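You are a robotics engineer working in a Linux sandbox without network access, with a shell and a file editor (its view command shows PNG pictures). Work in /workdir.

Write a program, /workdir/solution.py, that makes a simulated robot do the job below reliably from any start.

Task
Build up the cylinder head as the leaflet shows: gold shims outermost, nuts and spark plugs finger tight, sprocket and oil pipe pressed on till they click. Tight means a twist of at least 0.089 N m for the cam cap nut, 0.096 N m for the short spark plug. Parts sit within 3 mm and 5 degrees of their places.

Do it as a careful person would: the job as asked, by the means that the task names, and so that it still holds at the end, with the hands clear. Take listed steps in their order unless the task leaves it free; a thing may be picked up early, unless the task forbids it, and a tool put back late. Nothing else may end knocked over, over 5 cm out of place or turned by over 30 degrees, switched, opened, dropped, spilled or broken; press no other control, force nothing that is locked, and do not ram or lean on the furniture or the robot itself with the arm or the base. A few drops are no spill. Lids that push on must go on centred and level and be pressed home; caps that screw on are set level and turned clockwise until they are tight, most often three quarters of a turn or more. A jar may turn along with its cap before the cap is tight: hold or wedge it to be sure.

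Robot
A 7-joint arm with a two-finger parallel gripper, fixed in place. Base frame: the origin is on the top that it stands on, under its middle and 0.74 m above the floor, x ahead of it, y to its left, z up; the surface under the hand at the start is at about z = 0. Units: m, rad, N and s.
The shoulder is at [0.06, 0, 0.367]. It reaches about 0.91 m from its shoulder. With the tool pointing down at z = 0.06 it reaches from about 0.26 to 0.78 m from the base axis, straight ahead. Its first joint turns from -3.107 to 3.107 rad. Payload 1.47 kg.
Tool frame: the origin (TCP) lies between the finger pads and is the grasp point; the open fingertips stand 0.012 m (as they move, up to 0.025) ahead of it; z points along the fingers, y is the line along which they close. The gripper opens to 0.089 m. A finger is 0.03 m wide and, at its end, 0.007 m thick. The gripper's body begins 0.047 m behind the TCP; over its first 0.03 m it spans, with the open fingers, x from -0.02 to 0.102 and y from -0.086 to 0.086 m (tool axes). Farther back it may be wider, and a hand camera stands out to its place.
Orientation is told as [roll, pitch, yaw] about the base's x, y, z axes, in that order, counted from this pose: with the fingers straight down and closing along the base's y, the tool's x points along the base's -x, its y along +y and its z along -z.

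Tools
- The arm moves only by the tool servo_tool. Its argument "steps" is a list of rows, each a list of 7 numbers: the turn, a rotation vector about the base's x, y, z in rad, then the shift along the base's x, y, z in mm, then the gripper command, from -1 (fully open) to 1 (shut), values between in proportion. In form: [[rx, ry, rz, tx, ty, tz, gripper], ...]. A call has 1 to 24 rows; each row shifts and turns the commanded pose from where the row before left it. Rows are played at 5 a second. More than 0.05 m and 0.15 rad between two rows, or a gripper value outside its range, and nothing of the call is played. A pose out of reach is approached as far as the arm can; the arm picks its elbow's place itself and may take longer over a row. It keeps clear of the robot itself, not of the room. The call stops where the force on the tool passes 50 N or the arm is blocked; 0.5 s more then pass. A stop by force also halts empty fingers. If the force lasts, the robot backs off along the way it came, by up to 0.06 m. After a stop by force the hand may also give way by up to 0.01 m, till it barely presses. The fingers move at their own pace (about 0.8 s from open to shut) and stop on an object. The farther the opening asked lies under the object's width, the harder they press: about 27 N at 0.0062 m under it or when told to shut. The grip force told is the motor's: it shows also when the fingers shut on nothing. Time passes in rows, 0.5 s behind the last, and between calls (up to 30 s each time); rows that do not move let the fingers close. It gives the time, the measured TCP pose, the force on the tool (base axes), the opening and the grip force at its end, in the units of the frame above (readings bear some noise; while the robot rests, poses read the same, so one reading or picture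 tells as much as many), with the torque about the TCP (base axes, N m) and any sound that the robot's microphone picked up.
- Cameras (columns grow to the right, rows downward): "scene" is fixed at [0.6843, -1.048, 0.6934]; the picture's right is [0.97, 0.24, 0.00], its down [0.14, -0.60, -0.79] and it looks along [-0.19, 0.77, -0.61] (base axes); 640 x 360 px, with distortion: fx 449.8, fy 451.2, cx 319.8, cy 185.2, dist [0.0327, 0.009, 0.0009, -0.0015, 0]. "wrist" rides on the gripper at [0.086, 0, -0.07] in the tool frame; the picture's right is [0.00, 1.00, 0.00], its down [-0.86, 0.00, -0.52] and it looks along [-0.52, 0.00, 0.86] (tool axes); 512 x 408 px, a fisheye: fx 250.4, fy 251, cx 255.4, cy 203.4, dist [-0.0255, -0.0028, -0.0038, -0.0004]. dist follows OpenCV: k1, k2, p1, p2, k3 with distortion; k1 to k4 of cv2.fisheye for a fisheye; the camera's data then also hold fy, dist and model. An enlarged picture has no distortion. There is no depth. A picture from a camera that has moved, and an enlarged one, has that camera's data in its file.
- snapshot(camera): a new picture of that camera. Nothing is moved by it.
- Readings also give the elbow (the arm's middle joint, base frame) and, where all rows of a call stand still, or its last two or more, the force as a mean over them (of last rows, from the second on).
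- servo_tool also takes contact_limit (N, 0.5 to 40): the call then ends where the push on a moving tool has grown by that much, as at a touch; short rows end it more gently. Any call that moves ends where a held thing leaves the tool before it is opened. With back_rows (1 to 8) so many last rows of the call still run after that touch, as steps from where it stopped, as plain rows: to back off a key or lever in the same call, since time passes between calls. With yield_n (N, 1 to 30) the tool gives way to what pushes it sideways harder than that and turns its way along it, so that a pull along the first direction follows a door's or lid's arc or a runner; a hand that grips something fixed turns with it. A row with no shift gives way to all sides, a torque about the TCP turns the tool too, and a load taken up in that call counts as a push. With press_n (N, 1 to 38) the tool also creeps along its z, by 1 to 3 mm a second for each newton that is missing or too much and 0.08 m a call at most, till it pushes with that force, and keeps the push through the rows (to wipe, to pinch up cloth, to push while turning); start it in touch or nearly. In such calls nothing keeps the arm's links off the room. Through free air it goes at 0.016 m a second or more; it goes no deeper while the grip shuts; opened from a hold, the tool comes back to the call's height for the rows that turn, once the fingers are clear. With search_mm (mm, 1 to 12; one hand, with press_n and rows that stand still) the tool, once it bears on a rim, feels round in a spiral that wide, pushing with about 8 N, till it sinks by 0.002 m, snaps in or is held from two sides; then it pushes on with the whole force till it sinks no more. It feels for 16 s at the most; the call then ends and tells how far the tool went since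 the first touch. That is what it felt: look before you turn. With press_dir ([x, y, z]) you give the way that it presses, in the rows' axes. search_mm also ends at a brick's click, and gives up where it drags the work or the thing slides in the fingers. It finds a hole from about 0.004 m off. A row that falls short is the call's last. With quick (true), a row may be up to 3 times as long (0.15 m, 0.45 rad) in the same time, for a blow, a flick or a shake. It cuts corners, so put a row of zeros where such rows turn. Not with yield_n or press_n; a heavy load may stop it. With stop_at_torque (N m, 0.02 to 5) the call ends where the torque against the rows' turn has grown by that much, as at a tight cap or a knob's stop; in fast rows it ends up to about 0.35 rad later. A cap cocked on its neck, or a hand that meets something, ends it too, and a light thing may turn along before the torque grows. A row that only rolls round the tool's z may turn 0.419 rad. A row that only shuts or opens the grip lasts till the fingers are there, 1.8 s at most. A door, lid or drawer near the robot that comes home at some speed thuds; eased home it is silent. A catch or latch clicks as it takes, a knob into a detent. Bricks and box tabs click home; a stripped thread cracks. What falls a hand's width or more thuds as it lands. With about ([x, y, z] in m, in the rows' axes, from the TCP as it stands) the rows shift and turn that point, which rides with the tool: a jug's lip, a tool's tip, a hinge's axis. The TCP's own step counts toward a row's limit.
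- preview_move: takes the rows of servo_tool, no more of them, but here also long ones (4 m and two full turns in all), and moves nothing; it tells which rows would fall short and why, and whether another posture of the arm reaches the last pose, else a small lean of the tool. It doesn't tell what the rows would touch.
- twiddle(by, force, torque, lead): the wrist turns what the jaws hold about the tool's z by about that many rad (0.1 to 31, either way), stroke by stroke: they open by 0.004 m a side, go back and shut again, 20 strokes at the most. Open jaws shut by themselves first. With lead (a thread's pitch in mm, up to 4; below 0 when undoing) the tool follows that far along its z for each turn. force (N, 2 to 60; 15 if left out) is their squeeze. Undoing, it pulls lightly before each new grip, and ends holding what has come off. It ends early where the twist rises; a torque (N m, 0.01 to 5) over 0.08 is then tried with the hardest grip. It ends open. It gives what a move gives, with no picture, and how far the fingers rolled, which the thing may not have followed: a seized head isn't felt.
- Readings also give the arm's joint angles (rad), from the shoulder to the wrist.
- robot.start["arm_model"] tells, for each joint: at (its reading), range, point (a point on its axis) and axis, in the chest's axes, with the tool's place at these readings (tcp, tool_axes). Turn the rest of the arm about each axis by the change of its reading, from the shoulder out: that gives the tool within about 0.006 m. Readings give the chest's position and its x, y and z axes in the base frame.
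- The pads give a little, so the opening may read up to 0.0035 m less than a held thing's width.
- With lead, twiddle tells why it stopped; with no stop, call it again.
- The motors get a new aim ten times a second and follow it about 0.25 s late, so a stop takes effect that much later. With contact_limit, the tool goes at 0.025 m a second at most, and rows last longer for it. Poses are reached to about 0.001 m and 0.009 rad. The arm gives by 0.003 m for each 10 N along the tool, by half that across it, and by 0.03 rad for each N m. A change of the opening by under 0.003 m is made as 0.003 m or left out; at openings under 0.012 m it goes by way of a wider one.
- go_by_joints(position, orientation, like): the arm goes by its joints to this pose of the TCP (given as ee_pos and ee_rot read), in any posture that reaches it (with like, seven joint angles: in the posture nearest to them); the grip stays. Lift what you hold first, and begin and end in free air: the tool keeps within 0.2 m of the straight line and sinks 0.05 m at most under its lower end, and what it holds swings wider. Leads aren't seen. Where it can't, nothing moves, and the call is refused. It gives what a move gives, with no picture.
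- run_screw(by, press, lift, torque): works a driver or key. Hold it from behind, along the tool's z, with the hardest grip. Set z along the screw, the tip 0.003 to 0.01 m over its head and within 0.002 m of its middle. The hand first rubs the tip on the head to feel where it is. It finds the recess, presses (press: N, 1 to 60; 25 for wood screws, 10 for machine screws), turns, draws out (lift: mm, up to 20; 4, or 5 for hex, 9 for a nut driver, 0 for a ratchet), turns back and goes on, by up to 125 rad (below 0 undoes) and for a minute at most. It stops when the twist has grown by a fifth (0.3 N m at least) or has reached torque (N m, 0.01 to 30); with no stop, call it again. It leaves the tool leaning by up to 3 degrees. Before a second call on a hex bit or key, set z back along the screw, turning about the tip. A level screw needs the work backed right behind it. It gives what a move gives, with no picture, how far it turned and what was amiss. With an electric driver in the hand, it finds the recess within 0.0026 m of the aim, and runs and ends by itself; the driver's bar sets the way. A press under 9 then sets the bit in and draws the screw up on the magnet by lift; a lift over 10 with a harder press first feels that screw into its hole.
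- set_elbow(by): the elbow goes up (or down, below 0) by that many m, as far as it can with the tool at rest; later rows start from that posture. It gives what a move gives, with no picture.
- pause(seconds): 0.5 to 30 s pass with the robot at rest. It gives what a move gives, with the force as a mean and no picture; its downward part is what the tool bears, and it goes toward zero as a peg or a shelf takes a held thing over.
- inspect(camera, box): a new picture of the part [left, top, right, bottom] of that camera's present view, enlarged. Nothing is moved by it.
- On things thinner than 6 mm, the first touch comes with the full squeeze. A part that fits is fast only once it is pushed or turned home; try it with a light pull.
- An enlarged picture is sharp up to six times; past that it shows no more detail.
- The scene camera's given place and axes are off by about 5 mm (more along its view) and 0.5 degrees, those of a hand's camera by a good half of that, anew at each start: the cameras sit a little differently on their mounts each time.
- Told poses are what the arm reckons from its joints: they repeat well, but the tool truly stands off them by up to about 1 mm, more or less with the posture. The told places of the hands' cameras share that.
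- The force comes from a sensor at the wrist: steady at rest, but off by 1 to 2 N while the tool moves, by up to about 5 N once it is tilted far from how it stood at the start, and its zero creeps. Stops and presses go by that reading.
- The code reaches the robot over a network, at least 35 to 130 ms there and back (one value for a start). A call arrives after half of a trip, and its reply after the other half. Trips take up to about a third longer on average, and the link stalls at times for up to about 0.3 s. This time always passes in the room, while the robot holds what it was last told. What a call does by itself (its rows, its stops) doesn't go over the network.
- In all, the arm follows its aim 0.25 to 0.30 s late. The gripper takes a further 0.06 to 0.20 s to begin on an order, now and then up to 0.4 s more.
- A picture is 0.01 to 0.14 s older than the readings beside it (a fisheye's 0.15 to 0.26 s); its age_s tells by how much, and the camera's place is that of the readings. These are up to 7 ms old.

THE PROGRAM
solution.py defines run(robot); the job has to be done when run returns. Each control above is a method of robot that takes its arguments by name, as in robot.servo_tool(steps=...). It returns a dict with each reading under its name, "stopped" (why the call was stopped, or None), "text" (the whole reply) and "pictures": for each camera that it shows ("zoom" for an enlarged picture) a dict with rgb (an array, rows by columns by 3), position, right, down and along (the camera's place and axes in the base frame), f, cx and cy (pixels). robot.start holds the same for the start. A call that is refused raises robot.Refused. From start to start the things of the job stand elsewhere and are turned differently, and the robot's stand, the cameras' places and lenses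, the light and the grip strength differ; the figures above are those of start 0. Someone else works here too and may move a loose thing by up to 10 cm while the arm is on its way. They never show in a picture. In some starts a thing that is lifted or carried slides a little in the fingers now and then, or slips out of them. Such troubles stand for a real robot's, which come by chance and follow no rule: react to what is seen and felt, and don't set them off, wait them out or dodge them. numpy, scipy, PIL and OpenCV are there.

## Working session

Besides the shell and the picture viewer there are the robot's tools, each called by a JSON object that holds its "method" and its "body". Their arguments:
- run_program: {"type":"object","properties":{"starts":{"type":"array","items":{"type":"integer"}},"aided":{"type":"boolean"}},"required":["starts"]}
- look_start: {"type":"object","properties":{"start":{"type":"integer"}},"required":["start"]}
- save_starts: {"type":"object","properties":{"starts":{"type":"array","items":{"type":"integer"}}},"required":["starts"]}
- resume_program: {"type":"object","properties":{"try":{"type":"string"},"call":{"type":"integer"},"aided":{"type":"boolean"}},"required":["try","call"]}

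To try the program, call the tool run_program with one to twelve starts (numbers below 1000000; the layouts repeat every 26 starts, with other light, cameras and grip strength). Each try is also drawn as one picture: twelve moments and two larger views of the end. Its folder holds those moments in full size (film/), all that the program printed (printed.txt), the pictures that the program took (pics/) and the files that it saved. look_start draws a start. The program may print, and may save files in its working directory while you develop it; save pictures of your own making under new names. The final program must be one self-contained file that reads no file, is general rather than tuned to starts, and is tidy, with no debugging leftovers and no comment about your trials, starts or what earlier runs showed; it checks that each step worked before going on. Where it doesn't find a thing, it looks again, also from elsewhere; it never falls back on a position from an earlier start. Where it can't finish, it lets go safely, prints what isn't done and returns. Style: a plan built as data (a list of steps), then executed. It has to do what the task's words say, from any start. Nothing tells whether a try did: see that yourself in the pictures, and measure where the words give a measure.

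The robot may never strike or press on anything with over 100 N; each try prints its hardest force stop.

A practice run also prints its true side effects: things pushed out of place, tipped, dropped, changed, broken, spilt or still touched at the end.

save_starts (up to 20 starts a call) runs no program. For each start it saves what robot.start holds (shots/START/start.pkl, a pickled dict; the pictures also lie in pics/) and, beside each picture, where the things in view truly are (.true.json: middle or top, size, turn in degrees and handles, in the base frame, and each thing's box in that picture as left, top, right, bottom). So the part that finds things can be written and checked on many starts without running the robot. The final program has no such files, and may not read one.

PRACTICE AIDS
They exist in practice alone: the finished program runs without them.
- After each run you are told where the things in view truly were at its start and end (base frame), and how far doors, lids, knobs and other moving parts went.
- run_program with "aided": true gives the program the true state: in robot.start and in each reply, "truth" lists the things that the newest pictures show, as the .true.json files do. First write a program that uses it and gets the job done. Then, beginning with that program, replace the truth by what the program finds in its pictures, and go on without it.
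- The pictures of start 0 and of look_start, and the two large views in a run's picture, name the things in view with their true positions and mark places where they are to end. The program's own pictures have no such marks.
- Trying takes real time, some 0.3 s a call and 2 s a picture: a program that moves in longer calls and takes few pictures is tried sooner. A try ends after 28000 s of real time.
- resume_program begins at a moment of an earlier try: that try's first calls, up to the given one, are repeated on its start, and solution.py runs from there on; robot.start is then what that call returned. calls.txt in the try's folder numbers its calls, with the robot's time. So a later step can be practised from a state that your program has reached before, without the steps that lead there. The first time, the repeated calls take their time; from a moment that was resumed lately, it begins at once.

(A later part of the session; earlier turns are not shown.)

```bash
cd /workdir; cat src/10_geometry.py src/20_models.py src/25_kinds.py
```

```text
import itertools
import re
from dataclasses import dataclass, replace
from functools import cached_property, lru_cache

import cv2
import numpy as np
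from scipy.optimize import least_squares
from scipy.spatial import ConvexHull, cKDTree
from scipy.spatial.transform import Rotation

# ---------------------------------------------------------------- geometry (mm, rad; poses are 4 x 4 matrices)

PI = np.pi
EX, EY, EZ = np.eye(3)


def unit(v):
    return v / np.maximum(np.linalg.norm(v, axis=-1, keepdims=True), 1e-9)


def wrap(angle):
    return (angle + PI) % (2 * PI) - PI


def pose(position=(0, 0, 0), rotation=None):
    T = np.eye(4)
    T[:3, 3] = position
    if rotation is not None:
        T[:3, :3] = rotation
    return T


def shift(x=0.0, y=0.0, z=0.0):
    return pose((x, y, z))


def turn(rotvec):
    angle = float(np.sqrt(np.dot(rotvec, rotvec)))
    if angle < 1e-12:
        return np.eye(4)
    x, y, z = np.asarray(rotvec) / angle
    K = np.array([[0, -z, y], [z, 0, -x], [-y, x, 0]])
    return pose(rotation=np.eye(3) + np.sin(angle) * K + (1 - np.cos(angle)) * K @ K)


def rot_x(angle):
    return turn(EX * angle)


def rot_y(angle):
    return turn(EY * angle)


def rot_z(angle):
    return turn(EZ * angle)


def inv(T):
    return np.linalg.inv(T)


def apply(T, points):
    return np.asarray(points) @ T[:3, :3].T + T[:3, 3]


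def turned_about(T, point, rotvec):
    return pose(point) @ turn(rotvec) @ pose(-np.asarray(point)) @ T


def rotvec_between(A, B):
    """The turn, in the outer frame, that takes pose A to pose B."""
    return Rotation.from_matrix(B[:3, :3] @ A[:3, :3].T).as_rotvec()


def align(a, b):
    """The smallest turn that takes direction a to direction b."""
    axis = np.cross(a, b)
    return unit(axis) * np.arctan2(np.linalg.norm(axis), np.dot(a, b))


def distance(A, B):
    return np.linalg.norm(A[:3, 3] - B[:3, 3])


def nearest_to(T, poses):
    """That of the poses which is turned least from T."""
    return poses[np.argmax((poses[:, :3, :3] * T[:3, :3]).sum((1, 2)))]


def levelled(T):
    return shift(*T[:2, 3]) @ rot_z(heading_of(T[:, 0]))


def heading_of(direction):
    return np.arctan2(direction[1], direction[0])


def box(x, y, z):
    return np.array(list(itertools.product(x, y, z)), float)


def grid(x, y, z, spacing):
    a, b = np.meshgrid(np.arange(x[0], x[1], spacing), np.arange(y[0], y[1], spacing))
    return np.stack([a, b, np.full(a.shape, float(z))], -1)


def lathe(profile, sides=24):
    """The corners of a convex body of revolution about z, from its (z, radius) pairs."""
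    a = np.arange(sides) * 2 * PI / sides
    return np.array([(r * np.cos(t), r * np.sin(t), z) for z, r in profile for t in a])


def rod(z0, z1, radius, sides=24):
    return lathe([(z0, radius), (z1, radius)], sides)


def prism(outline, z0, z1):
    return np.array([(x, y, z) for x, y in outline for z in (z0, z1)], float)


def ring(centre, radius, normal=EZ, span=(0, 2 * PI)):
    """A circle drawn on a face, as a chain of points and the face's normal."""
    a = np.linspace(*span, 25)
    side = unit(np.cross(normal, EZ)) if abs(normal[2]) < 0.9 else EX
    return np.asarray(centre) + radius * (np.outer(np.cos(a), side) + np.outer(np.sin(a), np.cross(side, normal))), normal


def frame_mark(x, y, z):
    corners = [(x[0], y[0]), (x[1], y[0]), (x[1], y[1]), (x[0], y[1]), (x[0], y[0])]
    return np.array([(a, b, z) for a, b in corners], float), EZ


class Shape:
    """A union of convex solids, with lines drawn on it and none inside the `cut`; knows which of its edges a camera sees."""

    def __init__(self, solids, marks=(), spacing=1.5, cut=None):
        self.spacing = spacing
        self.hulls = [ConvexHull(points) for points in solids]
        self.planes = [np.unique(hull.equations.round(5), axis=0) for hull in self.hulls]
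        self.corners = np.vstack([hull.points[hull.vertices] for hull in self.hulls])
        self.middles = np.array([hull.points.mean(0) for hull in self.hulls])
        self.radii = np.array([np.linalg.norm(hull.points - m, axis=1).max() for hull, m in zip(self.hulls, self.middles)])
        self.centre = (self.corners.min(0) + self.corners.max(0)) / 2
        self.radius = np.linalg.norm(self.corners - self.centre, axis=1).max()
        self.girth = 7 * self.radius
        self.balance = np.average(self.middles, 0, [hull.volume for hull in self.hulls])
        edges = [(a, b, normal, normal) for chain, normal in marks for a, b in zip(chain, chain[1:])]
        drawn = len(edges)
        for hull in self.hulls:
            for i, (simplex, others) in enumerate(zip(hull.simplices, hull.neighbors)):
                for k, j in enumerate(others):
                    if j > i and hull.equations[i, :3] @ hull.equations[j, :3] < 0.9999:
                        a, b = hull.points[np.delete(simplex, k)]
                        edges.append((a, b, hull.equations[i, :3], hull.equations[j, :3]))
        rows = []
        for index, (a, b, first, second) in enumerate(edges):
            length = np.linalg.norm(b - a)
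            n = max(1, round(length / spacing))
            sharp = index < drawn or first @ second < 0.6
            rows += [np.r_[a + (b - a) * (k + 0.5) / n, (b - a) / length, first, second, sharp, length / n] for k in range(n)]
        rows = np.array(rows)
        point, first, second = rows[:, :3], rows[:, 6:9], rows[:, 9:12]
        keep = np.all([self.distance(point + 0.6 * a - 0.3 * b) > 0 for a, b in ((first, second), (second, first))], axis=0)
        rows = rows[keep & (cut is None or cut.distance(point) > 0)]
        self.points, self.tangents, self.first, self.second = (rows[:, k:k + 3] for k in (0, 3, 6, 9))
        self.sharp, self.lengths = rows[:, 12] > 0, rows[:, 13]

    def distance(self, points):
        """A lower bound of each point's distance from the shape, below 0 inside."""
        return np.min([(points @ p[:, :3].T + p[:, 3]).max(1) for p in self.planes], axis=0)

    def hides(self, points, eye, margin=-0.25):
        hidden = np.zeros(len(points), bool)
        if not len(points):
            return hidden
        middle = points.mean(0)
        aside = np.linalg.norm(np.cross(self.middles - eye, unit(middle - eye)), axis=1)
        for k in np.flatnonzero(aside < self.radii + np.linalg.norm(points - middle, axis=1).max()):
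            p = self.planes[k]
            start = points @ p[:, :3].T + p[:, 3] - margin
            rate = p[:, :3] @ eye + p[:, 3] - margin - start
            t = -start / np.where(np.abs(rate) < 1e-9, 1e-9, rate)
            hidden |= np.where(rate < 0, t, 0).max(1).clip(0) < np.where(rate < 0, 1, t).min(1).clip(None, 1)
        return hidden

    def edges_seen_from(self, eye):
        sight = eye - self.points
        a, b = (sight * self.first).sum(1) > 0, (sight * self.second).sum(1) > 0
        index = np.flatnonzero((a != b) | (self.sharp & a))
        return index[~self.hides(self.points[index], eye)] if len(self.hulls) > 1 else index

    @cached_property
    def core(self):
        """Points spread through the inside."""
        points = np.random.default_rng(0).uniform(self.corners.min(0), self.corners.max(0), (1000, 3))
        depth = -self.distance(points)
        return points[depth > 0.15 * depth.max()][:40]

    @cached_property
    def skin(self):
        """Points spread over the surface."""
        found, spacing = [], 1.5 * self.spacing
        for hull in self.hulls:
            for a, b, c in hull.points[hull.simplices]:
                n = int(max(np.linalg.norm(b - a), np.linalg.norm(c - a), np.linalg.norm(c - b)) / spacing) + 1
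                i, j = np.triu_indices(n + 1)
                found.append(a + np.outer(i / n, b - a) + np.outer(1 - j / n, c - a))
        found = np.vstack(found)
        found = found[np.unique(np.round(found / spacing * 1.2), axis=0, return_index=True)[1]]
        return np.vstack([found[self.distance(found) > -0.5], self.points[self.sharp]])


# ---------------------------------------------------------------- the kit
# Head frame: x along the camshaft toward the chain end, y toward the leaflet, z up from the table.

BOARD_TOP, LOW_DECK, DECK, CAM_AXIS, STUD_TOP = 15.0, 60.0, 77.0, 103.0, 127.0
BORES, SADDLES, STUD_Y, PORT_X, PORT_Y, PLUG_Y = (-78, -22, 22, 78), (-50, 50), 23, 22, 35, -64
ALONG_X = rot_y(PI / 2)

HEAD = Shape(
    [box((-100, 100), (-37, 48), (BOARD_TOP, DECK)), box((-100, 100), (-87, -30), (BOARD_TOP, LOW_DECK))]
    + [box((x - 9, x + 9), (s * 11.15, s * 32), (DECK - 1, CAM_AXIS)) for x in SADDLES for s in (-1, 1)]
    + [box((x - 9, x + 9), (-13, 13), (DECK - 1, CAM_AXIS - 11)) for x in SADDLES]
    + [lathe([(CAM_AXIS - 1, 3.9), (STUD_TOP - 1.2, 3.9), (STUD_TOP, 2.8)], 12) + (x, s * STUD_Y, 0)
       for x in SADDLES for s in (-1, 1)],
    [ring((x, 0, DECK), 14) for x in BORES]
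    + [ring((s * PORT_X, PORT_Y, DECK), r) for s in (-1, 1) for r in (4.22, 7.27)]
    + [ring((x, PLUG_Y, LOW_DECK), r) for x in SADDLES for r in (7.09, 12.26)]
    + [frame_mark((70, 98), (-72, -56), LOW_DECK), frame_mark((-25, 25), (-74, -54), LOW_DECK)], spacing=4)

BOARD_X, BOARD_Y, TABLE_EDGE = (-340, 340), (-126, 174), -172
POSTS = (-305, -258, -211, -164)
BOARD = Shape([box(BOARD_X, BOARD_Y, (0, BOARD_TOP))], spacing=3)
MAT = Shape([box((-500, 500), (TABLE_EDGE + 5, 300), (-0.1, 0))], spacing=500)
PEGS = Shape([rod(BOARD_TOP, 22, 3.6, 8) + (x, 34, 0) for x in POSTS])
FIXTURES = Shape(
    [rod(BOARD_TOP, 23, 7.5, 12) + (x, -26, 0) for x in POSTS]
    + [box((s * 100, s * 112), (-60, 22), (BOARD_TOP, 23)) for s in (-1, 1)]
    + [box((-70, 70), y, (BOARD_TOP, 23)) for y in ((-99, -87), (48, 60))]
    + [box((x - 16, x + 16), (-100, -69), (BOARD_TOP, 31)) for x in (210, 280)]
    + [box((x - 7, x + 7), (114, 150), (BOARD_TOP, 72)) for x in SADDLES]
    + [box((x - 12, x + 12), (87, 111), (BOARD_TOP, 28.5)) for x in (228, 272)]
    + [box((214, 236), (-8, 16), (BOARD_TOP, 27)), box((220, 230), (-19, 27), (BOARD_TOP, 27))]
    + [box((280, 300), (-22, 30), (BOARD_TOP, 31)), box((287, 293), (-28, 36), (BOARD_TOP, 31))], spacing=3)
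NAME_PLATE = Shape([box((-85, 85), (-122, -104), (BOARD_TOP - 0.2, BOARD_TOP + 0.1))])

# Leaflet frame: x along its foot, y toward its back.
LEAFLET_LEAN = rot_x(np.radians(62))
LEAFLET = Shape([apply(LEAFLET_LEAN, box((-210, 210), (0, 300), (-1, 1)))], spacing=6)

TAPPET = Shape([lathe([(0, 12.1), (1.5, 13.5), (24, 13.5)])], [ring((0, 0, 24), 12.15)])
SHIM = Shape([lathe([(0, 10.4), (0.6, 11), (3.4, 11), (4, 10.4)])])
NUT = Shape([rod(0, 13, 7.5, 6)], [ring((0, 0, 13), 4.3), ring((0, 0, 0), 4.3, -EZ)], spacing=1)
CAP = Shape(
    [prism([(sx * x, sy * y) for x, y in ((32, 4), (28, 9)) for sx in (-1, 1) for sy in (-1, 1)], 0, 16),
     np.vstack([box((-15.5, 15.5), (-9, 9), (15.4,)), box((-9.1, 9.1), (-9, 9), (19,))])],
    [ring((s * STUD_Y, 0, z), 4.55, n) for s in (-1, 1) for z, n in ((16, EZ), (0, -EZ))]
    + [ring((0, s * 9, 0), 11.2, s * EY, (0, PI)) for s in (-1, 1)]
    + [(box((s * 11.2,), (-9, 9), (0,)), -EZ) for s in (-1, 1)], cut=Shape([box((-11, 11), (-10, 10), (-1, 1))]))
PLUG = Shape([lathe([(0, 5.8), (1, 6.8), (13, 6.8)]), rod(12, 21, 10), rod(20, 31, 12, 6),
              lathe([(30, 6.1), (48, 6.1), (63.3, 5)]), rod(62.5, 72.5, 2.8, 12)])
SPACER = Shape([lathe([(-5, 13.3), (-4.3, 14), (4.3, 14), (5, 13.3)])], [ring((0, 0, s * 5), 7.6, s * EZ) for s in (-1, 1)])
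SPROCKET = Shape([lathe([(-7, 12.3), (-6.3, 13), (6.3, 13), (7, 12.3)]), rod(-2.2, 2.2, 27.3)],
                 [ring((0, 0, s * z), r, s * EZ) for s in (-1, 1) for z, r in ((7, 8.1), (6.2, 13.1))], cut=Shape([rod(-3, 3, 30)]))
PIPE = Shape(
    [rod(0, 38, 3.5, 12) + (s * PORT_X, 0, 0) for s in (-1, 1)]
    + [lathe([(8, 6.4), (13.5, 6.4), (14.5, 5.4)], 16) + (s * PORT_X, 0, 0) for s in (-1, 1)]
    + [apply(shift(z=47) @ ALONG_X, points)
       for points in (rod(-14, 14, 3.5, 12), lathe([(-9, 5.4), (-8.2, 6.2), (8.2, 6.2), (9, 5.4)]))])
CAMSHAFT = Shape(
    [rod(-96, 101, 8.6), rod(100, 104, 12.8), lathe([(103, 6.9), (130, 6.9), (134, 4.5)])]
    + [rod(x - 9, x + 9, 10.9) for x in SADDLES] + [rod(s * 37, s * 40, 13.8) for s in (-1, 1)]
    + [np.vstack([rod(x - 6, x + 6, 12.4), rod(x - 6, x + 6, 5.2) + (-8.8, s * 8.8, 0)]) for x, s in zip(BORES, (1, -1, 1, -1))],
    spacing=2.5)



@dataclass(eq=False)
class Kind:
    name: str
    shape: Shape
    count: int
    pinches: tuple          # where the pads may bear: (point between them, closing direction, width, dislike)
    spins: int = 1          # in how many rolls about its z it is gripped alike
    rests: tuple = ()       # how it may lie: (attitude with the long side along x, headings to try)
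    props: tuple = ()       # the same, for when it is propped on something
    tint: tuple = None      # weights of log red, green and blue that come to over 1 on it
    flip: np.ndarray = None  # turns it end for end, where both ends are alike
    twin: np.ndarray = None  # turns it end for end, where the ends only look much alike
    bites: tuple = (4, 7)   # how far the fingertips pass the point between the pads
    homes: tuple = ()       # the poses, in the head frame, at which the kit's holders keep it

    @cached_property
    def symmetries(self):
        ends = [np.eye(4)] + [self.flip] * (self.flip is not None)
        return np.array([end @ roll for end in ends for roll in rolls(self.spins)])

    @cached_property
    def ups(self):
        """The directions in the part that point up when it lies at rest."""
        found = [attitude[2, :3] @ S[:3, :3] for attitude, _ in self.rests for S in self.symmetries]
        return np.unique(np.round(found, 3) + 0.0, axis=0)


def headings(span, step):
    return np.radians(np.arange(0, span, step))


def rolls(count):
    return np.array([rot_z(a) for a in headings(360, 360 / count)])


def end_for_end(length):
    return shift(z=length) @ rot_x(PI)


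def propped(rests, slopes):
    return tuple((rot_y(slope) @ attitude, angles) for attitude, angles in rests for slope in slopes)


ROUND = 24
UPRIGHT, INVERTED, ON_SIDE, ON_FLAT = np.eye(4), rot_x(PI), rot_x(PI / 2), ALONG_X @ rot_z(PI / 6)
GOLD, BLUE = (0.7, 0.7, -1.4), (-2, 0, 2)
PLUG_RESTS = ((ON_FLAT, headings(360, 10)),)
CAP_RESTS = (UPRIGHT, headings(180, 10)), (INVERTED, headings(180, 10)), (ON_SIDE, headings(360, 10))
KINDS = {kind.name: kind for kind in (
    Kind("plug", PLUG, 2, [((0, 0, 42), EY, 12, 0), ((0, 0, 49), EY, 12, 0), ((0, 0, 58), EY, 10.6, 0.4), ((0, 0, 7), EY, 13.6, 1),
                           ((0, 0, 25), EY, 23, 1), ((0, 0, 36), EZ, 74, 1.2)], ROUND,
         PLUG_RESTS, propped(PLUG_RESTS, (-0.3, -0.15, 0.15, 0.3))),
    Kind("tappet", TAPPET, 4, [((0, 0, 20), EY, 27, 0), ((0, 0, 10), EY, 27, 0.1), ((0, 0, 12), EZ, 24, 0.5)], ROUND,
         ((UPRIGHT, [0]), (ON_FLAT, headings(180, 15))), twin=end_for_end(24)),
    Kind("nut", NUT, 4, [((0, 0, 10), EY, 13, 0), ((0, 0, 10), EX, 15, 0.6)], 6,
         ((UPRIGHT, headings(60, 20)), (ON_FLAT, headings(180, 20))), tint=GOLD, flip=end_for_end(13)),
    Kind("cap", CAP, 2, [((0, 0, 10), EX, 64, 0), ((0, 0, 11), EY, 18, 0.2)]
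         + [((22, 0, 9), s * axis, width, 0.6) for s in (-1, 1) for axis, width in ((EY, 18), (EZ, 16))], 2,
         CAP_RESTS, propped(CAP_RESTS, (-0.33, 0.33))),
    *(Kind(name, SHIM, 2, [((0, 0, 2), EY, 22, 0)], ROUND, ((UPRIGHT, [0]),), ((rot_y(0.45), headings(360, 20)),), tint,
           end_for_end(4), bites=(2.6, 1.4), homes=tuple(shift(x, -26.4, 23) for x in POSTS))
      for name, tint in (("gold shim", GOLD), ("blue shim", BLUE))),
    Kind("camshaft", CAMSHAFT, 1, [((0, 0, 0), s * EY, 17.4, 0) for s in (-1, 1)], homes=(shift(0, 131.6, 75) @ ALONG_X,)),
    Kind("spacer", SPACER, 1, [((0, 0, 0), EY, 28, 0), ((0, 0, 2), EY, 28, 0.5)], ROUND, ((UPRIGHT, [0]), (ALONG_X, headings(180, 15))),
         flip=INVERTED, homes=(shift(225.2, 3.6, 35) @ ALONG_X,)),
    Kind("sprocket", SPROCKET, 1, [((0, 0, 0), EY, 55, 0)], ROUND, ((UPRIGHT, [0]),),
         flip=INVERTED, homes=(shift(290.2, 3.6, 48) @ ALONG_X,)),
    Kind("oil pipe", PIPE, 1, [((0, 0, 47), EY, 12.6, 0), ((0, 0, 30), EX, 51, 1)], 2, ((ON_SIDE, headings(360, 10)),),
         bites=(2.5, 4, 7), homes=(shift(250, 99, 20.5),)))}
SHIMS = KINDS["gold shim"], KINDS["blue shim"]


@dataclass(eq=False)
class Step:
    """One part and its place on the head."""
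    kind: Kind
    seat: np.ndarray        # the part's pose when home, in the head frame
    engage: float           # how far short of the seat it can first touch
    push: float             # the force at which a push toward the seat ends, N
    play: float = 2.2       # how far short of the seat it may be let go
    thread: float = 0.0     # the last mm of the way that are screwed
    clicks: bool = False
    way_out: tuple = (0, 0, 1)
    part: "Part" = None     # the part that is on the seat or on its way in
    fast: bool = False      # screwed tight or clicked

    def __str__(self):
        return f"{self.kind.name} at ({self.seat[0, 3]:.0f}, {self.seat[1, 3]:.0f})"

    @property
    def stands(self):
        """Whether the part stays in its hole when it is let go before it is fast."""
        return self.engage - self.thread > 4

    @property
    def guided(self):
        """Whether a hole or a pin leads the part to its seat."""
        return self.engage > 3

    @property
    def standoff(self):
        return self.engage + 14

    def out(self, head):
        return head[:3, :3] @ self.way_out

    def pose_at(self, head, gap):
        return pose(self.out(head) * gap) @ head @ self.seat

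    def correction(self, T, goal):
        """The move that takes the part from pose T to the goal; a round or threaded part keeps its roll."""
        spin = align(T[:3, 2], goal[:3, 2]) if self.thread or self.kind.spins == ROUND else rotvec_between(T, goal)
        return pose(goal[:3, 3] - T[:3, 3]) @ turned_about(np.eye(4), T[:3, 3], spin)

    def gap_of(self, head, T):
        """How far a part at that pose is short of the seat, and how far beside the way in."""
        offset = apply(T, self.kind.shape.centre) - apply(head @ self.seat, self.kind.shape.centre)
        return offset @ self.out(head), np.linalg.norm(np.cross(offset, self.out(head)))

    def has_reached(self, head, T, gap):
        short, aside = self.gap_of(head, T)
        return short < gap and aside < 2.5


def build_plan():
    """The leaflet's steps, in its order."""
    return [
        *(Step(KINDS["tappet"], shift(x, 0, 63), engage=14, push=7, play=2.5) for x in BORES),
        *(Step(KINDS["gold shim" if abs(x) == max(BORES) else "blue shim"], shift(x, 0, 86), engage=1.5, push=3, play=4) for x in BORES),
        Step(KINDS["camshaft"], shift(z=CAM_AXIS) @ ALONG_X, engage=11, push=10),
        *(Step(KINDS["cap"], shift(x, 0, CAM_AXIS) @ rot_z(PI / 2), engage=24, push=8) for x in SADDLES),
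        *(Step(KINDS["nut"], shift(x, s * STUD_Y, 119), engage=8, push=3, thread=7) for x in SADDLES for s in (-1, 1)),
        Step(KINDS["spacer"], shift(109, 0, CAM_AXIS) @ ALONG_X, engage=30, push=5, way_out=(1, 0, 0)),
        Step(KINDS["sprocket"], shift(122, 0, CAM_AXIS) @ ALONG_X, engage=19, push=8, play=3.5, clicks=True, way_out=(1, 0, 0)),
        Step(KINDS["oil pipe"], shift(0, PORT_Y, 68.5), engage=8.5, push=6, play=3.5, clicks=True),
        *(Step(KINDS["plug"], shift(x, PLUG_Y, 48), engage=12, push=4, play=5, thread=5.5) for x in SADDLES)]
```

```bash
cd /workdir; cat src/40_hand.py src/50_bench.py
```

```text
# ---------------------------------------------------------------- the arm and its hand

FULL_OPENING = 88.8
TOOL_AT_ZERO = pose(rotation=np.diag([-1.0, 1, -1]))
CAMERA = pose((86.3, 0, -69.4), np.column_stack([(0, 1, 0), (-0.8553, 0, -0.5182), (-0.5182, 0, 0.8553)]))
BEST_SIGHT = 0.25      # the angle to the tool's z at which the camera's view is freest of the fingers
NEAREST_WRIST = 205.0  # to the first joint's axis
FULL_STRETCH = 0.995


class Setback(Exception):
    """A try did not work, and another may."""


class DeadEnd(Exception):
    """No further try is of use."""


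def downward(heading, tilt=0.0):
    """Fingers down, the camera's side toward `heading` and lifted by `tilt`."""
    return rot_z(heading) @ rot_y(-tilt) @ rot_x(PI)


def finger_reach(opening):
    return float(np.interp(opening, (35, 50, 70, FULL_OPENING), (25, 23.2, 19, 12.6)))


def grip_command(opening):
    return float(np.clip(1 - 2 * opening / FULL_OPENING, -1, 1))


def hand_boxes(narrow, wide):
    """Boxes (low corner, high corner) around the hand while its opening lies between the two."""
    tip, back, a, b = finger_reach(narrow), finger_reach(wide) - 43, narrow / 2, wide / 2
    fingers = [((-15, a, back), (15, b + 7, tip)), ((-11, a, back), (11, b + 12.5, tip - 6)),
               ((-14, a, -50), (14, b + 22, tip - 41)), ((-14, a, -90), (14, min(b + 45, 78), tip - 50))]
    mirrored = [((lo[0], -hi[1], lo[2]), (hi[0], -lo[1], hi[2])) for lo, hi in fingers]
    body = [((-22, -54, -62), (22, 54, -47)), ((-30, -54, -85), (30, 54, -60)), ((-38, -54, -150), (38, 54, -80)),
            ((66, -22, -108), (106, 22, -52)), ((30, -10, -125), (80, 10, -78)), ((-62, -25, -125), (-30, 25, -70)),
            ((-45, -45, -295), (45, 45, -150))]
    return np.array(fingers + mirrored + body, float)


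@lru_cache
def fingers_shape(opening):
    boxes = hand_boxes(opening, opening)[:10] + [[-0.7], [0.7]]
    return Shape([box(*b.T) for b in boxes], spacing=50)


class Kinematics:
    def __init__(self, start):
        model = start["arm_model"]
        chest = pose(np.array(start["chest position"]) * 1000, np.array(start["chest axes"]).T)
        self.zero, self.limits = np.array(model["at"]), np.array(model["range"])
        self.points = apply(chest, np.array(model["point"]) * 1000)
        self.axes = unit(np.array(model["axis"]) @ chest[:3, :3].T)
        self.tool = chest @ pose(np.array(model["tcp"]) * 1000, np.array(model["tool_axes"]).T)
        self.shoulder = self.points[1]
        upper, fore = np.linalg.norm(self.points[[3, 4]] - self.points[[1, 3]], axis=1)
        self.span = upper + fore

    def forward(self, joints):
        T, points, axes = np.eye(4), [], []
        for point, axis, angle in zip(self.points, self.axes, joints - self.zero):
            points.append(apply(T, point))
            axes.append(T[:3, :3] @ axis)
            step = turn(axis * angle)
            step[:3, 3] = point - step[:3, :3] @ point
            T = T @ step
        return T @ self.tool, np.array(points), np.array(axes)

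    def outward(self, point):
        return heading_of(point - self.shoulder)

    def wrist_offset(self, T):
        return (apply(T, (0, 0, -200)) - self.shoulder)[:2]

    def kept_out(self, T, nearest):
        offset = self.wrist_offset(T)
        return shift(*(unit(offset) * max(0, nearest - np.linalg.norm(offset)))) @ T

    def roll_between(self, A, B, last_joint):
        """The turn about the tool's z from A to B, the way round that the last joint, at its present angle, allows."""
        roll = shortest_roll(A, B)
        a, b = (self.nearest_joints(T)[0] for T in (A, B))
        wanted = b[6] - last_joint - wrap(a[6] - last_joint) - wrap(b[0] - a[0])
        return wanted + wrap(roll - wanted)

    def stretch(self, T):
        """Roughly how far the wrist is from the shoulder, as a share of the arm's length."""
        z = T[..., :3, 2]
        flange = T[..., :3, 3] - 247 * z - self.shoulder
        across = flange - (flange * z).sum(-1, keepdims=True) * z
        return np.linalg.norm(flange - 76 * unit(across), axis=-1) / self.span

    def nearest_joints(self, T):
        """Joint angles with the elbow up, and by how much they miss the pose."""
        q = np.array([heading_of(self.wrist_offset(T)), 0.3, 0, 1.7, 0, 1.0, 0])
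        q[6] = shortest_roll(self.forward(q)[0], T)
        for _ in range(40):
            tool, points, axes = self.forward(q)
            error = np.r_[T[:3, 3] - tool[:3, 3], 300 * rotvec_between(tool, T), -10 * q[2], -3 * q[4]]
            J = np.vstack([np.cross(axes, tool[:3, 3] - points).T, 300 * axes.T, 10 * np.eye(7)[2], 3 * np.eye(7)[4]])
            step = np.linalg.solve(J.T @ J + 60 * np.eye(7), J.T @ error)
            q += step * min(1, 0.5 / max(np.abs(step).max(), 1e-9))
            if np.abs(step).max() < 3e-3:
                break
        q[6] = wrap(q[6])
        return q, np.linalg.norm(error[:6])

    def solve(self, T):
        """Joint angles with room to spare in every joint, or None."""
        if self.stretch(T) > FULL_STRETCH or np.linalg.norm(self.wrist_offset(T)) < NEAREST_WRIST:
            return None
        q, miss = self.nearest_joints(T)
        room = np.minimum(q - self.limits[:, 0], self.limits[:, 1] - q)
        return q if miss < 2 and (room > (0.1, 0.1, 0.1, 0.06, 0.1, 0.1, 0.06)).all() else None


class Hand:
    """Moves the tool and keeps the newest readings. `aim` is the pose last commanded."""

    def __init__(self, robot):
        self.robot = robot
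        self.arm = Kinematics(robot.start)
        self.lens = robot.start["pictures"]["wrist"]
        self.mounting = np.eye(4)
        self.command = -1.0
        self.clicks = 0
        self.read(robot.start)
        self.aim = self.tool

    def read(self, reply):
        self.tool = pose(np.array(reply["ee_pos"]) * 1000, Rotation.from_euler("xyz", reply["ee_rot"]).as_matrix()) @ TOOL_AT_ZERO
        self.joints = np.array(reply["joint angles"])
        self.opening = reply["opening"] * 1000
        self.force = np.array(reply["contact_force"])
        self.text = reply["text"]
        self.clicks += bool(re.search("heard:.*(snap|click)", self.text))
        self.stopped = bool(reply["stopped"]) or "out of reach" in self.text

    def follow(self, path, rests=0, **options):
        """Plays one row for each pose. Tells whether the last one was reached without a stop."""
        path = [T for A, B in zip([self.aim] + path, path) for T in between(A, B, 49.5, stride=0.149)]
        path += (path[-1:] or [self.aim]) * rests
        for start in range(0, len(path), 24):
            rows = []
            for T in path[start:start + 24]:
                rows.append([*map(float, rotvec_between(self.aim, T)), *map(float, T[:3, 3] - self.aim[:3, 3]), self.command])
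                self.aim = T
            self.read(self.robot.servo_tool(steps=rows, **options))
            if self.stopped:
                self.aim = self.tool
                return False
        return True

    def line(self, goal, pace=45.0, rests=0, **options):
        return self.follow(between(self.aim, goal, pace), rests, **options)

    def settle(self, goal):
        """In free air: makes up for what the commanded pose has drifted from the measured one."""
        if distance(self.tool, self.aim) > 1.5 or np.linalg.norm(rotvec_between(self.tool, self.aim)) > 0.012:
            self.aim = self.tool
            self.line(goal, rests=1)

    def by_joints(self, goal, joints):
        angles = Rotation.from_matrix((goal @ inv(TOOL_AT_ZERO))[:3, :3]).as_euler("xyz")
        self.read(self.robot.go_by_joints(position=(goal[:3, 3] / 1000).tolist(), orientation=angles.tolist(), like=joints.tolist()))
        self.aim = self.tool

    def advance(self, goal, pace, force):
        """Goes to the goal unless something holds the tool up; a mere brush doesn't end the move."""
        for _ in range(4):
            before = self.tool
            if self.line(goal, pace, contact_limit=force) or distance(self.tool, before) < 1 or distance(self.tool, goal) < 1:
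                break

    def ease(self, free_force):
        """Gives way until the force is as it was in free air."""
        for _ in range(3):
            push = self.force - free_force
            if np.linalg.norm(push) > 3:
                self.line(pose(push / 3.3) @ self.aim, 5, rests=1)

    def set_opening(self, opening):
        self.command = grip_command(opening)
        self.follow([], rests=1)

    def twiddle(self, angle, torque, lead):
        """Tells how far the fingers rolled, and whether the twist ended it. The jaws are left open."""
        self.read(self.robot.twiddle(by=angle, force=15, torque=torque, lead=lead))
        self.aim, self.command = self.tool, grip_command(self.opening)
        rolled = re.search(r"fingers rolled: (-?[\d.]+)", self.text)
        return float(rolled[1]) if rolled else 0.0, "rose to the torque" in self.text

    def picture(self, point, radius):
        """An enlarged picture of the ball of that radius around the point."""
        local = apply(inv(self.tool @ CAMERA @ self.mounting), point)
        angle = np.arctan2(np.linalg.norm(local[:2]), local[2])
        bent = angle * (1 + sum(k * angle ** (2 * i + 2) for i, k in enumerate(self.lens["dist"])))
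        middle = unit(local[:2]) * bent * self.lens["f"] + (self.lens["cx"], self.lens["cy"])
        half = max(36.0, self.lens["f"] * np.arctan(radius / np.linalg.norm(local)))
        size = np.array(self.lens["rgb"].shape[1::-1])
        middle = np.clip(middle, 20, size - 20)
        corners = np.clip([middle - half, middle + half], 0, size).round().ravel()
        reply = self.robot.inspect(camera="wrist", box=[int(c) for c in corners])
        view = View(reply["pictures"]["zoom"], self.mounting)
        view.tool = view.told @ inv(CAMERA)
        view.fingers = [(fingers_shape(round(self.opening)), view.tool)]
        return view


def shortest_roll(A, B):
    swung = turn(align(A[:3, 2], B[:3, 2])) @ A
    return heading_of(swung[:3, :3].T @ B[:3, 0])


def between(A, B, pace=45.0, roll=None, parts=1, stride=0.14):
    """Poses from A to B, `parts` to a row: the tool's z swings straight over while the tool rolls about it."""
    swing, way = align(A[:3, 2], B[:3, 2]), B[:3, 3] - A[:3, 3]
    roll = shortest_roll(A, B) if roll is None else roll
    n = parts * (int(max(np.linalg.norm(way) / pace, np.hypot(roll, np.linalg.norm(swing)) / stride)) + 1)
    return [pose(A[:3, 3] + way * s, (turn(swing * s) @ A @ rot_z(roll * s))[:3, :3]) for s in np.arange(1, n + 1) / n]


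# ---------------------------------------------------------------- the bench: what stands where, and free ways

HAND_MARGINS = np.array([0, 0.3, 1, 2] * 2 + [2, 2, 2, 4, 2, 4, 6])
ELBOW_CREEP = 0.6   # how far the third joint may wander, rad
UNIT_CUBE = box((0, 1), (0, 1), (0, 1)) > 0
ARM_BASE = Shape([rod(100, 330, 68, 12) + (60, 0, 0), box((-140, 142), (-135, 220), (0, 102))], spacing=10)


@dataclass(eq=False)
class Part:
    kind: Kind
    pose: np.ndarray
    fitted: bool = False    # on the head
    looks: int = 0          # how often it was examined where it now lies
    troubles: int = 0       # tries with it that came to nothing, and times set down

    @property
    def centre(self):
        return apply(self.pose, self.kind.shape.centre)


def corners_of(boxes):
    return np.where(UNIT_CUBE, boxes[:, 1:], boxes[:, :1]).reshape(-1, 3)


def touches(boxes, points, margins):
    points = points[(np.abs(points - (boxes.max((0, 1)) + boxes.min((0, 1))) / 2) < np.ptp(boxes, axis=(0, 1)) / 2 + 20).all(1)]
    x, y, z = points.T.copy()
    for (lo, hi), m in zip(boxes, margins):
        if ((z < hi[2] + m) & (z > lo[2] - m) & (x < hi[0] + m) & (x > lo[0] - m) & (y < hi[1] + m) & (y > lo[1] - m)).any():
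            return True
    return False


class Bench:
    """The kit as last seen, and the hand's ways through it."""

    def __init__(self, hand):
        self.hand, self.arm = hand, hand.arm
        self.head = np.eye(4)
        self.leaflet = None
        self.parts = []
        self.held, self.in_hand = None, None

    def move_head(self, head):
        for part in self.parts:
            if ground(apply(inv(self.head), part.centre)):
                part.pose = head @ inv(self.head) @ part.pose
        self.head = head

    def bodies(self, without=()):
        found = [(HEAD, self.head), (FIXTURES, self.head), (ARM_BASE, np.eye(4))] + [(LEAFLET, self.leaflet)] * (self.leaflet is not None)
        return found + [(part.kind.shape, part.pose) for part in self.parts if part is not self.held and part not in without]

    def obstacles(self, without=()):
        return np.vstack([apply(T, shape.skin) for shape, T in self.bodies(without) + [(PEGS, self.head)]]
                         + [apply(self.head, BOARD.points[BOARD.points[:, 2] > 14])])

    def height_over_ground(self, points):
        return np.minimum(BOARD.distance(apply(inv(self.head), points)), points[:, 2])

    def is_clear(self, tool, boxes, cloud, margin, headroom):
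        """Whether the boxes that ride on the tool keep a margin from the cloud, and headroom over board and table."""
        margins = np.append(HAND_MARGINS, 0)[:len(boxes)]
        if (self.height_over_ground(apply(tool, corners_of(boxes))) < np.repeat(margins + headroom, 8).clip(0)).any():
            return False
        return not touches(boxes, apply(inv(tool), cloud), (margins + margin).clip(0))

    def posture(self, tool, cloud):
        """Joint angles for the pose with the forearm and wrist clear of the room, or None."""
        joints = self.arm.solve(tool)
        if joints is not None:
            points = self.arm.forward(joints)[1]
            links = np.vstack([np.linspace(points[3], points[4], 5)[2:], points[6]])
            high = cloud[(cloud[:, 2] > links[:, 2].min() - 70) & (np.hypot(cloud[:, 0] - 60, cloud[:, 1]) > 80)]
            if links[:, 2].min() > 80 and (np.linalg.norm(high[:, None] - links, axis=-1) > 70).all():
                return joints
        return None

    def hand_volume(self, opening=None):
        boxes = hand_boxes(*sorted((self.hand.opening, opening or self.hand.opening)))
        if self.held:
            corners = apply(self.in_hand, self.held.kind.shape.corners)
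            boxes = np.vstack([boxes, [(corners.min(0), corners.max(0))]])
        return boxes

    def way(self, goal, opening):
        """The way up, and the way on to the goal, across as low as is safe: a pose for each row."""
        start, cloud, boxes = self.hand.aim, self.obstacles(), self.hand_volume(opening)
        roll = self.arm.roll_between(start, goal, self.hand.joints[6])
        nearest = min(NEAREST_WRIST, *(np.linalg.norm(self.arm.wrist_offset(T)) for T in (start, goal)))
        for floor in np.arange(min(start[2, 3], goal[2, 3]), 450, 20):
            up, over = (shift(z=max(0, floor - T[2, 3])) @ T for T in (start, goal))
            across = [self.arm.kept_out(T, nearest) for T in between(up, over, 45, roll, parts=2)]
            if all(self.is_clear(T, boxes, cloud, 8, 34) for T in [up] + across[::-1]):
                rise = between(start, up) + [up] if floor > start[2, 3] else []
                return rise, across[1::2] + ([over] + between(over, goal) if floor > goal[2, 3] else [])
        raise Setback("no free way")

    def straighten(self):
        """Brings the elbow back on top, where the hand has room to sway."""
        hand, cloud, boxes = self.hand, self.obstacles(), self.hand_volume()
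        for lift in range(0, 300, 20):
            T = shift(z=lift) @ hand.aim
            joints = self.posture(T, cloud)
            if joints is not None and self.is_clear(T, boxes, cloud, 18, 70):
                hand.line(T)
                hand.by_joints(T, joints)
                return

    def travel(self, goal, opening=None):
        """Goes to the pose. The fingers take the opening where they have room for it."""
        hand = self.hand
        if abs(hand.joints[2]) > ELBOW_CREEP:
            self.straighten()
        rise, onward = self.way(goal, opening)
        if opening and abs(opening - hand.opening) > 0.7 and hand.follow(rise):
            if abs(opening - hand.opening) < 3.5:   # the fingers make no small changes
                hand.set_opening(opening + 7)
            hand.set_opening(opening)
            rise = []
        if not hand.follow(rise + onward, rests=1):
            raise Setback("stopped on the way")
        hand.settle(goal)

    def viewpoint(self, point, away, side=0.0, slant=0.0):
        """A tool pose whose camera sees the point. `side` turns the camera's side away from outward,
        `slant` turns its sight from straight down toward that side; both give way where the arm needs it."""
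        cloud, boxes = self.obstacles(), self.hand_volume()
        choices = itertools.product((0, 0.5, -0.5, 1, -1), (0, 0.3, -0.3, 0.6, -0.6), (1, 1.3))
        for turned, leant, farther in sorted(choices, key=lambda c: abs(c[0]) + 1.2 * abs(c[1]) + 2 * c[2]):
            T = downward(self.arm.outward(point) + side + turned, BEST_SIGHT + slant + leant)
            T = pose(point - apply(T @ pose(CAMERA[:3, 3]) @ rot_y(-BEST_SIGHT), (0, 0, away * farther))) @ T
            if self.is_clear(T, boxes, cloud, 25, 40) and self.posture(T, cloud) is not None:
                return T
        raise Setback("no place to look from")

    def look(self, point, radius, away, side=0.0, slant=0.0):
        self.travel(self.viewpoint(point, away, side, slant))
        return self.hand.picture(point, radius)
```

```bash
cd /workdir; cat src/55_scout.py
```

```text
# ---------------------------------------------------------------- looking around

SEARCH_AREA = (-400, 400), (TABLE_EDGE + 2, 230)
STATIONS = [(0, -90), (160, -90), (320, -90), (320, 135), (160, 135), (0, 135), (-160, 135), (-320, 135), (-320, -90), (-160, -90)]
PLAIN, DOUBTFUL, ABSENT = 0.06, -0.04, -0.3     # evidence for a part, as a share of its girth
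SEEN, CLEARLY_SEEN, HEAD_SEEN = 0.45, 0.62, 0.22    # matches at which a thing counts as being where it is expected
HOME = 2.5      # the gap at which a part counts as seated


class Scout:
    """Finds the kit and keeps the bench's picture of it up to date."""

    def __init__(self, bench):
        self.bench, self.hand = bench, bench.hand
        self.mistaken = []      # parts that were not there when looked at from near

    def find_head(self):
        bench, hand = self.bench, self.hand
        hand.line(shift(z=max(0, 345 - hand.aim[2, 3])) @ hand.aim)
        for bench.head in board_guesses(View(hand.robot.start["pictures"]["scene"])):
            middle = apply(bench.head, (0, -20, DECK))
            above = bench.viewpoint(middle, 400)
            hand.by_joints(above, hand.arm.solve(above))
            views = [hand.picture(middle, 160)]
            fit = find_head(views[0], bench.head)
            if fit.match > 0.55:
                bench.head = levelled(fit.pose)
                views += [bench.look(apply(bench.head, (0, -20, DECK)), 125, 240, *way) for way in ((1.7, -0.3), (-1.7, 0.1))]
                hand.mounting, bench.head = calibrate(views, bench.head)
                return
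        raise DeadEnd("the cylinder head was not found")

    def find_head_again(self):
        bench = self.bench
        fit = find_head(bench.look(apply(bench.head, (0, -20, DECK)), 170, 380), bench.head)
        if fit.match > SEEN and distance(fit.pose, bench.head) > 2.5:
            bench.move_head(levelled(fit.pose))

    def survey(self, side=0.0):
        """Looks over the whole bench for the parts that are missing."""
        bench, views, wide = self.bench, [], []
        for u, v in STATIONS:
            views.append(bench.look(apply(bench.head, (u, v, BOARD_TOP)), 165, 355, side))
            if bench.leaflet is None and v > 0 and abs(u) < 200:
                wide.append(self.hand.picture(apply(bench.head, (u, 270, BOARD_TOP)), 260))
        if wide:
            bench.leaflet = find_leaflet(wide, bench.head)
            bench.parts = [Part(kind, bench.head @ kind.homes[0], looks=1) for kind in KINDS.values() if len(kind.homes) == 1]
            for T in bench.head @ SHIMS[0].homes:
                shares = [tint_of(kind, T, views) for kind in SHIMS]
                if max(shares) > 0.3:
                    bench.parts.append(Part(SHIMS[np.argmax(shares)], T, looks=1))
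        self.take_stock(views, *SEARCH_AREA, DOUBTFUL)

    def search_near(self, place):
        """Looks for missing parts as far around the place as a thing may be moved."""
        u, v, _ = apply(inv(self.bench.head), place)
        views = [self.bench.look(apply(self.bench.head, (u, v, BOARD_TOP)), 175, 355, side) for side in (-0.7, 0.7)]
        self.take_stock(views, (u - 150, u + 150), (max(v - 150, TABLE_EDGE + 2), v + 150), PLAIN)

    def take_stock(self, views, x, y, least):
        bench = self.bench

        def convinces(kind, fit):
            centre = apply(fit.pose, kind.shape.centre)
            mistakes = sum(part.kind is kind and np.linalg.norm(part.centre - centre) < 10 for part in self.mistaken)
            return fit.evidence > (least + 0.12 * mistakes ** 2) * kind.shape.girth

        self.forget_missing(views)
        wanted = {kind: kind.count - sum(part.kind is kind for part in bench.parts) for kind in KINDS.values() if kind.rests}
        for kind, fit in find_parts({kind: n for kind, n in wanted.items() if n}, views, bench.head, bench.bodies(), x, y, convinces):
            bench.parts.append(Part(kind, fit.pose))

    def forget_missing(self, views):
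        """Drops the loose parts that the pictures show not to be where they were."""
        bench = self.bench
        loose = [part for part in bench.parts if part.kind.rests and not part.fitted and part is not bench.held]
        for view in views:
            view.explain(bench.bodies(loose), bench.head)
        for part in loose:
            shape, near = part.kind.shape, showing(views, part.centre, 25)
            fit = refine(shape, part.pose, near, slack=(2, 2, 0.3, 0.01, 0.01, 0.05), screens=bench.bodies([part]))
            if fit.evidence < ABSENT * shape.girth:
                bench.parts.remove(part)

    def loose_part(self, kind):
        """A part of that kind that has been seen from near: one that gave no trouble, and stands upright if any does."""
        bench = self.bench
        for side in (1.5, -1.5, 0.7, None):
            while loose := [part for part in bench.parts if part.kind is kind and not part.fitted]:
                part = min(loose, key=lambda part: part.troubles - 0.9 * abs(part.pose[2, 2]))
                if part.looks or self.verify(part):
                    return part
            for part in [Part(kind, bench.head @ T) for T in kind.homes]:
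                if all(np.linalg.norm(other.centre - part.centre) > 12 for other in bench.parts) and self.examine(part):
                    bench.parts.append(part)
                    return part
            if side:
                self.survey(side)
        raise DeadEnd(f"no {kind.name} was found")

    def lose(self, part):
        self.bench.parts.remove(part)
        self.search_near(part.centre)

    def trace_dropped(self, part, step):
        """Finds a part that fell out of the fingers: on its seat, near where it fell, or anywhere."""
        bench = self.bench
        if np.linalg.norm((part.centre - step.pose_at(bench.head, 0)[:3, 3])[:2]) < 15:
            step.part, part.fitted, part.pose = part, True, step.pose_at(bench.head, step.engage)
            self.gauge(step)
            return
        step.part = None
        self.lose(part)
        if sum(other.kind is part.kind for other in bench.parts) < part.kind.count:
            self.survey()

    def verify(self, part):
        """Examines a loose part, and looks for it round about if it is not there."""
        there = self.examine(part)
        if not there:
            self.mistaken.append(part)
            self.lose(part)
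        return there

    def examine(self, part):
        """Sees from two sides how a loose part lies. Tells whether it is there."""
        bench, kind, before = self.bench, part.kind, part.centre
        radius, others = kind.shape.radius + 25, bench.bodies([part])
        views = [bench.look(before, radius, 160 + radius, *way) for way in ((-0.8, -0.5), (0.8, -0.2))]
        for view in views:
            view.explain(others, bench.head)
        fits = [refine(kind.shape, part.pose, views, (4, 3, 2, 1.2, 0.8), (3, 3, 0.3, 0.01, 0.01, 0.05), screens=others)]
        fits += identify(kind, before, views, bench.head, others, reach=10, tries=9)
        fit, edges = max(((fit, edge_support(kind.shape, fit.pose, views, others)) for fit in fits),
                         key=lambda pair: pair[0].evidence + pair[1].evidence)
        if fit.evidence < PLAIN * kind.shape.girth and edges.match < CLEARLY_SEEN or kind.tint and tint_of(kind, fit.pose, views) < 0.1:
            return False
        part.pose = fit.pose
        if kind.twin is not None:
            self.tell_ends(part, views)
        part.looks = 1 + part.looks * (np.linalg.norm(part.centre - before) < 3)
        return True

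    def tell_ends(self, part, views):
        bench, others = self.bench, self.bench.bodies([part])
        vote = right_way_round(part.kind, part.pose, views, others)
        along = wrap(heading_of(part.pose[:, 2]) - bench.arm.outward(part.centre))
        for side, slant in itertools.product([wrap(2 * along) / 2], (-0.7, 0.6)):
            if abs(vote) < 25:
                vote += right_way_round(part.kind, part.pose, [bench.look(part.centre, 30, 180, side, slant)], others)
        if vote < 0:
            part.pose = part.pose @ part.kind.twin

    def track(self, part):
        """Corrects the pose of the part under the hand. Tells whether it is still there, as far as can be seen."""
        shape = part.kind.shape
        view = self.hand.picture(part.centre, shape.radius + 15)
        fit = refine(shape, part.pose, [view], slack=(3, 3, 0.2, 0.01, 0.01, 0.03), screens=self.bench.bodies([part]))
        if fit.length < 2.5 * shape.radius:
            return True
        if fit.match < SEEN or part.kind.tint and tint_of(part.kind, fit.pose, [view]) < 0.05:
            return False
        part.pose = fit.pose
        return True

    def sight_grip(self):
        """Sees how the part sits in the fingers while it still lies where it was."""
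        bench, shape = self.bench, self.bench.held.kind.shape
        view = self.hand.picture(apply(self.hand.tool @ bench.in_hand, shape.centre), shape.radius + 10)
        fit = refine(shape, view.tool @ bench.in_hand, [view], (2, 1.2, 0.8), (1.5, 1.5, 0.2, 0.01, 0.01, 0.01), screens=bench.bodies())
        if fit.match > SEEN:
            bench.in_hand = inv(view.tool) @ fit.pose

    def sight_slip(self, view):
        """Sees whether the held part has slid or swung between the pads."""
        bench, shape, axes = self.bench, self.bench.held.kind.shape, view.tool[:3, :3]
        T, screens, pinch = view.tool @ bench.in_hand, bench.bodies(), apply(view.tool, (0, 0, 18))
        firm = refine(shape, T, [view], (1.2, 0.8), (0.15, 0.15, 0.15, 0.002, 0.002, 0.002), axes, screens)
        starts = [pose(-drop * retreat_of(view.tool)) @ turned_about(T, pinch, swing * axes[:, 1])
                  for drop, swing in ((0, 0), (3, 0), (7, 0), (0, 0.12), (0, -0.12))]
        slid = max((refine(shape, S, [view], slack=(1, 0.3, 3, 0.004, 0.15, 0.004), axes=axes, screens=screens) for S in starts),
                   key=lambda fit: fit.evidence)
        moved = np.linalg.norm(apply(slid.pose, shape.corners) - apply(T, shape.corners), axis=1).max()
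        marked = moved > 2.5 or np.linalg.norm(rotvec_between(T, slid.pose)) > 0.09
        bench.in_hand = inv(view.tool) @ (slid if marked and slid.match > max(firm.match + 0.12, SEEN) else firm).pose

    def sight_head(self, view):
        """The head frame as this picture shows it."""
        bench = self.bench
        screens = [(part.kind.shape, part.pose) for part in bench.parts if part.fitted and part is not bench.held]
        screens += [(bench.held.kind.shape, view.tool @ bench.in_hand)] if bench.held else []
        return refine(HEAD, bench.head, [view], (4, 3, 2, 1.2, 0.8), (3, 3, 0.3, 0.002, 0.002, 0.005), screens=screens)

    def sight_seat(self, step):
        """The head frame and the held part's pose, both from one picture."""
        bench, shape = self.bench, step.kind.shape
        view = self.hand.picture(apply(step.pose_at(bench.head, step.engage), shape.centre), max(65, shape.radius + 20))
        self.sight_slip(view)
        fit = self.sight_head(view)
        if fit.match < HEAD_SEEN:
            raise Setback("the head is not where it was")
        if distance(fit.pose, bench.head) > 2.5:
            bench.move_head(levelled(fit.pose))
        return fit.pose, view.tool @ bench.in_hand

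    def gauge(self, step):
        """Sees how far the part that was let go is from its seat."""
        bench, part, shape = self.bench, step.part, step.kind.shape
        radius, others, views = max(50, shape.radius + 15), bench.bodies([part]), []
        gaps = np.linspace(0, max(step.gap_of(bench.head, part.pose)[0], step.thread, 3), 3)
        axes = turn(align(EZ, step.out(bench.head)))[:3, :3]
        for way in (None, (1.3, -0.5), (-1.3, -0.5)):
            view = bench.look(part.centre, radius, 150 + radius, *way) if way else self.hand.picture(part.centre, radius)
            head = self.sight_head(view)
            if head.match > HEAD_SEEN:
                view.camera = bench.head @ inv(head.pose) @ view.camera
            views.append(view)
            starts = [step.pose_at(bench.head, gap) @ rot_z(roll) for gap in gaps for roll in headings(60 if step.thread else 1, 20)]
            fit = max((refine(shape, T, views, (2, 1.2, 0.8), (0.3, 0.3, 3, 0.01, 0.01, 0.01), axes, others) for T in starts),
                      key=lambda fit: fit.evidence)
            if not step.guided:
                beside = slide(shape, step.pose_at(bench.head, 1), views, 14)[1]
                beside = refine(shape, beside, views, slack=(3, 3, 1, 0.05, 0.05, 0.05), screens=others)
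                fit = beside if beside.match > fit.match + 0.12 else fit
            seen = fit.match > SEEN and not (part.kind.tint and tint_of(part.kind, fit.pose, views) < 0.05)
            if seen and step.has_reached(bench.head, fit.pose, HOME + step.thread * (not step.fast)):
                break
        if not seen:
            step.part, step.fast = None, False
            self.lose(part)
            raise Setback("it is not on its seat")
        part.pose = fit.pose
```

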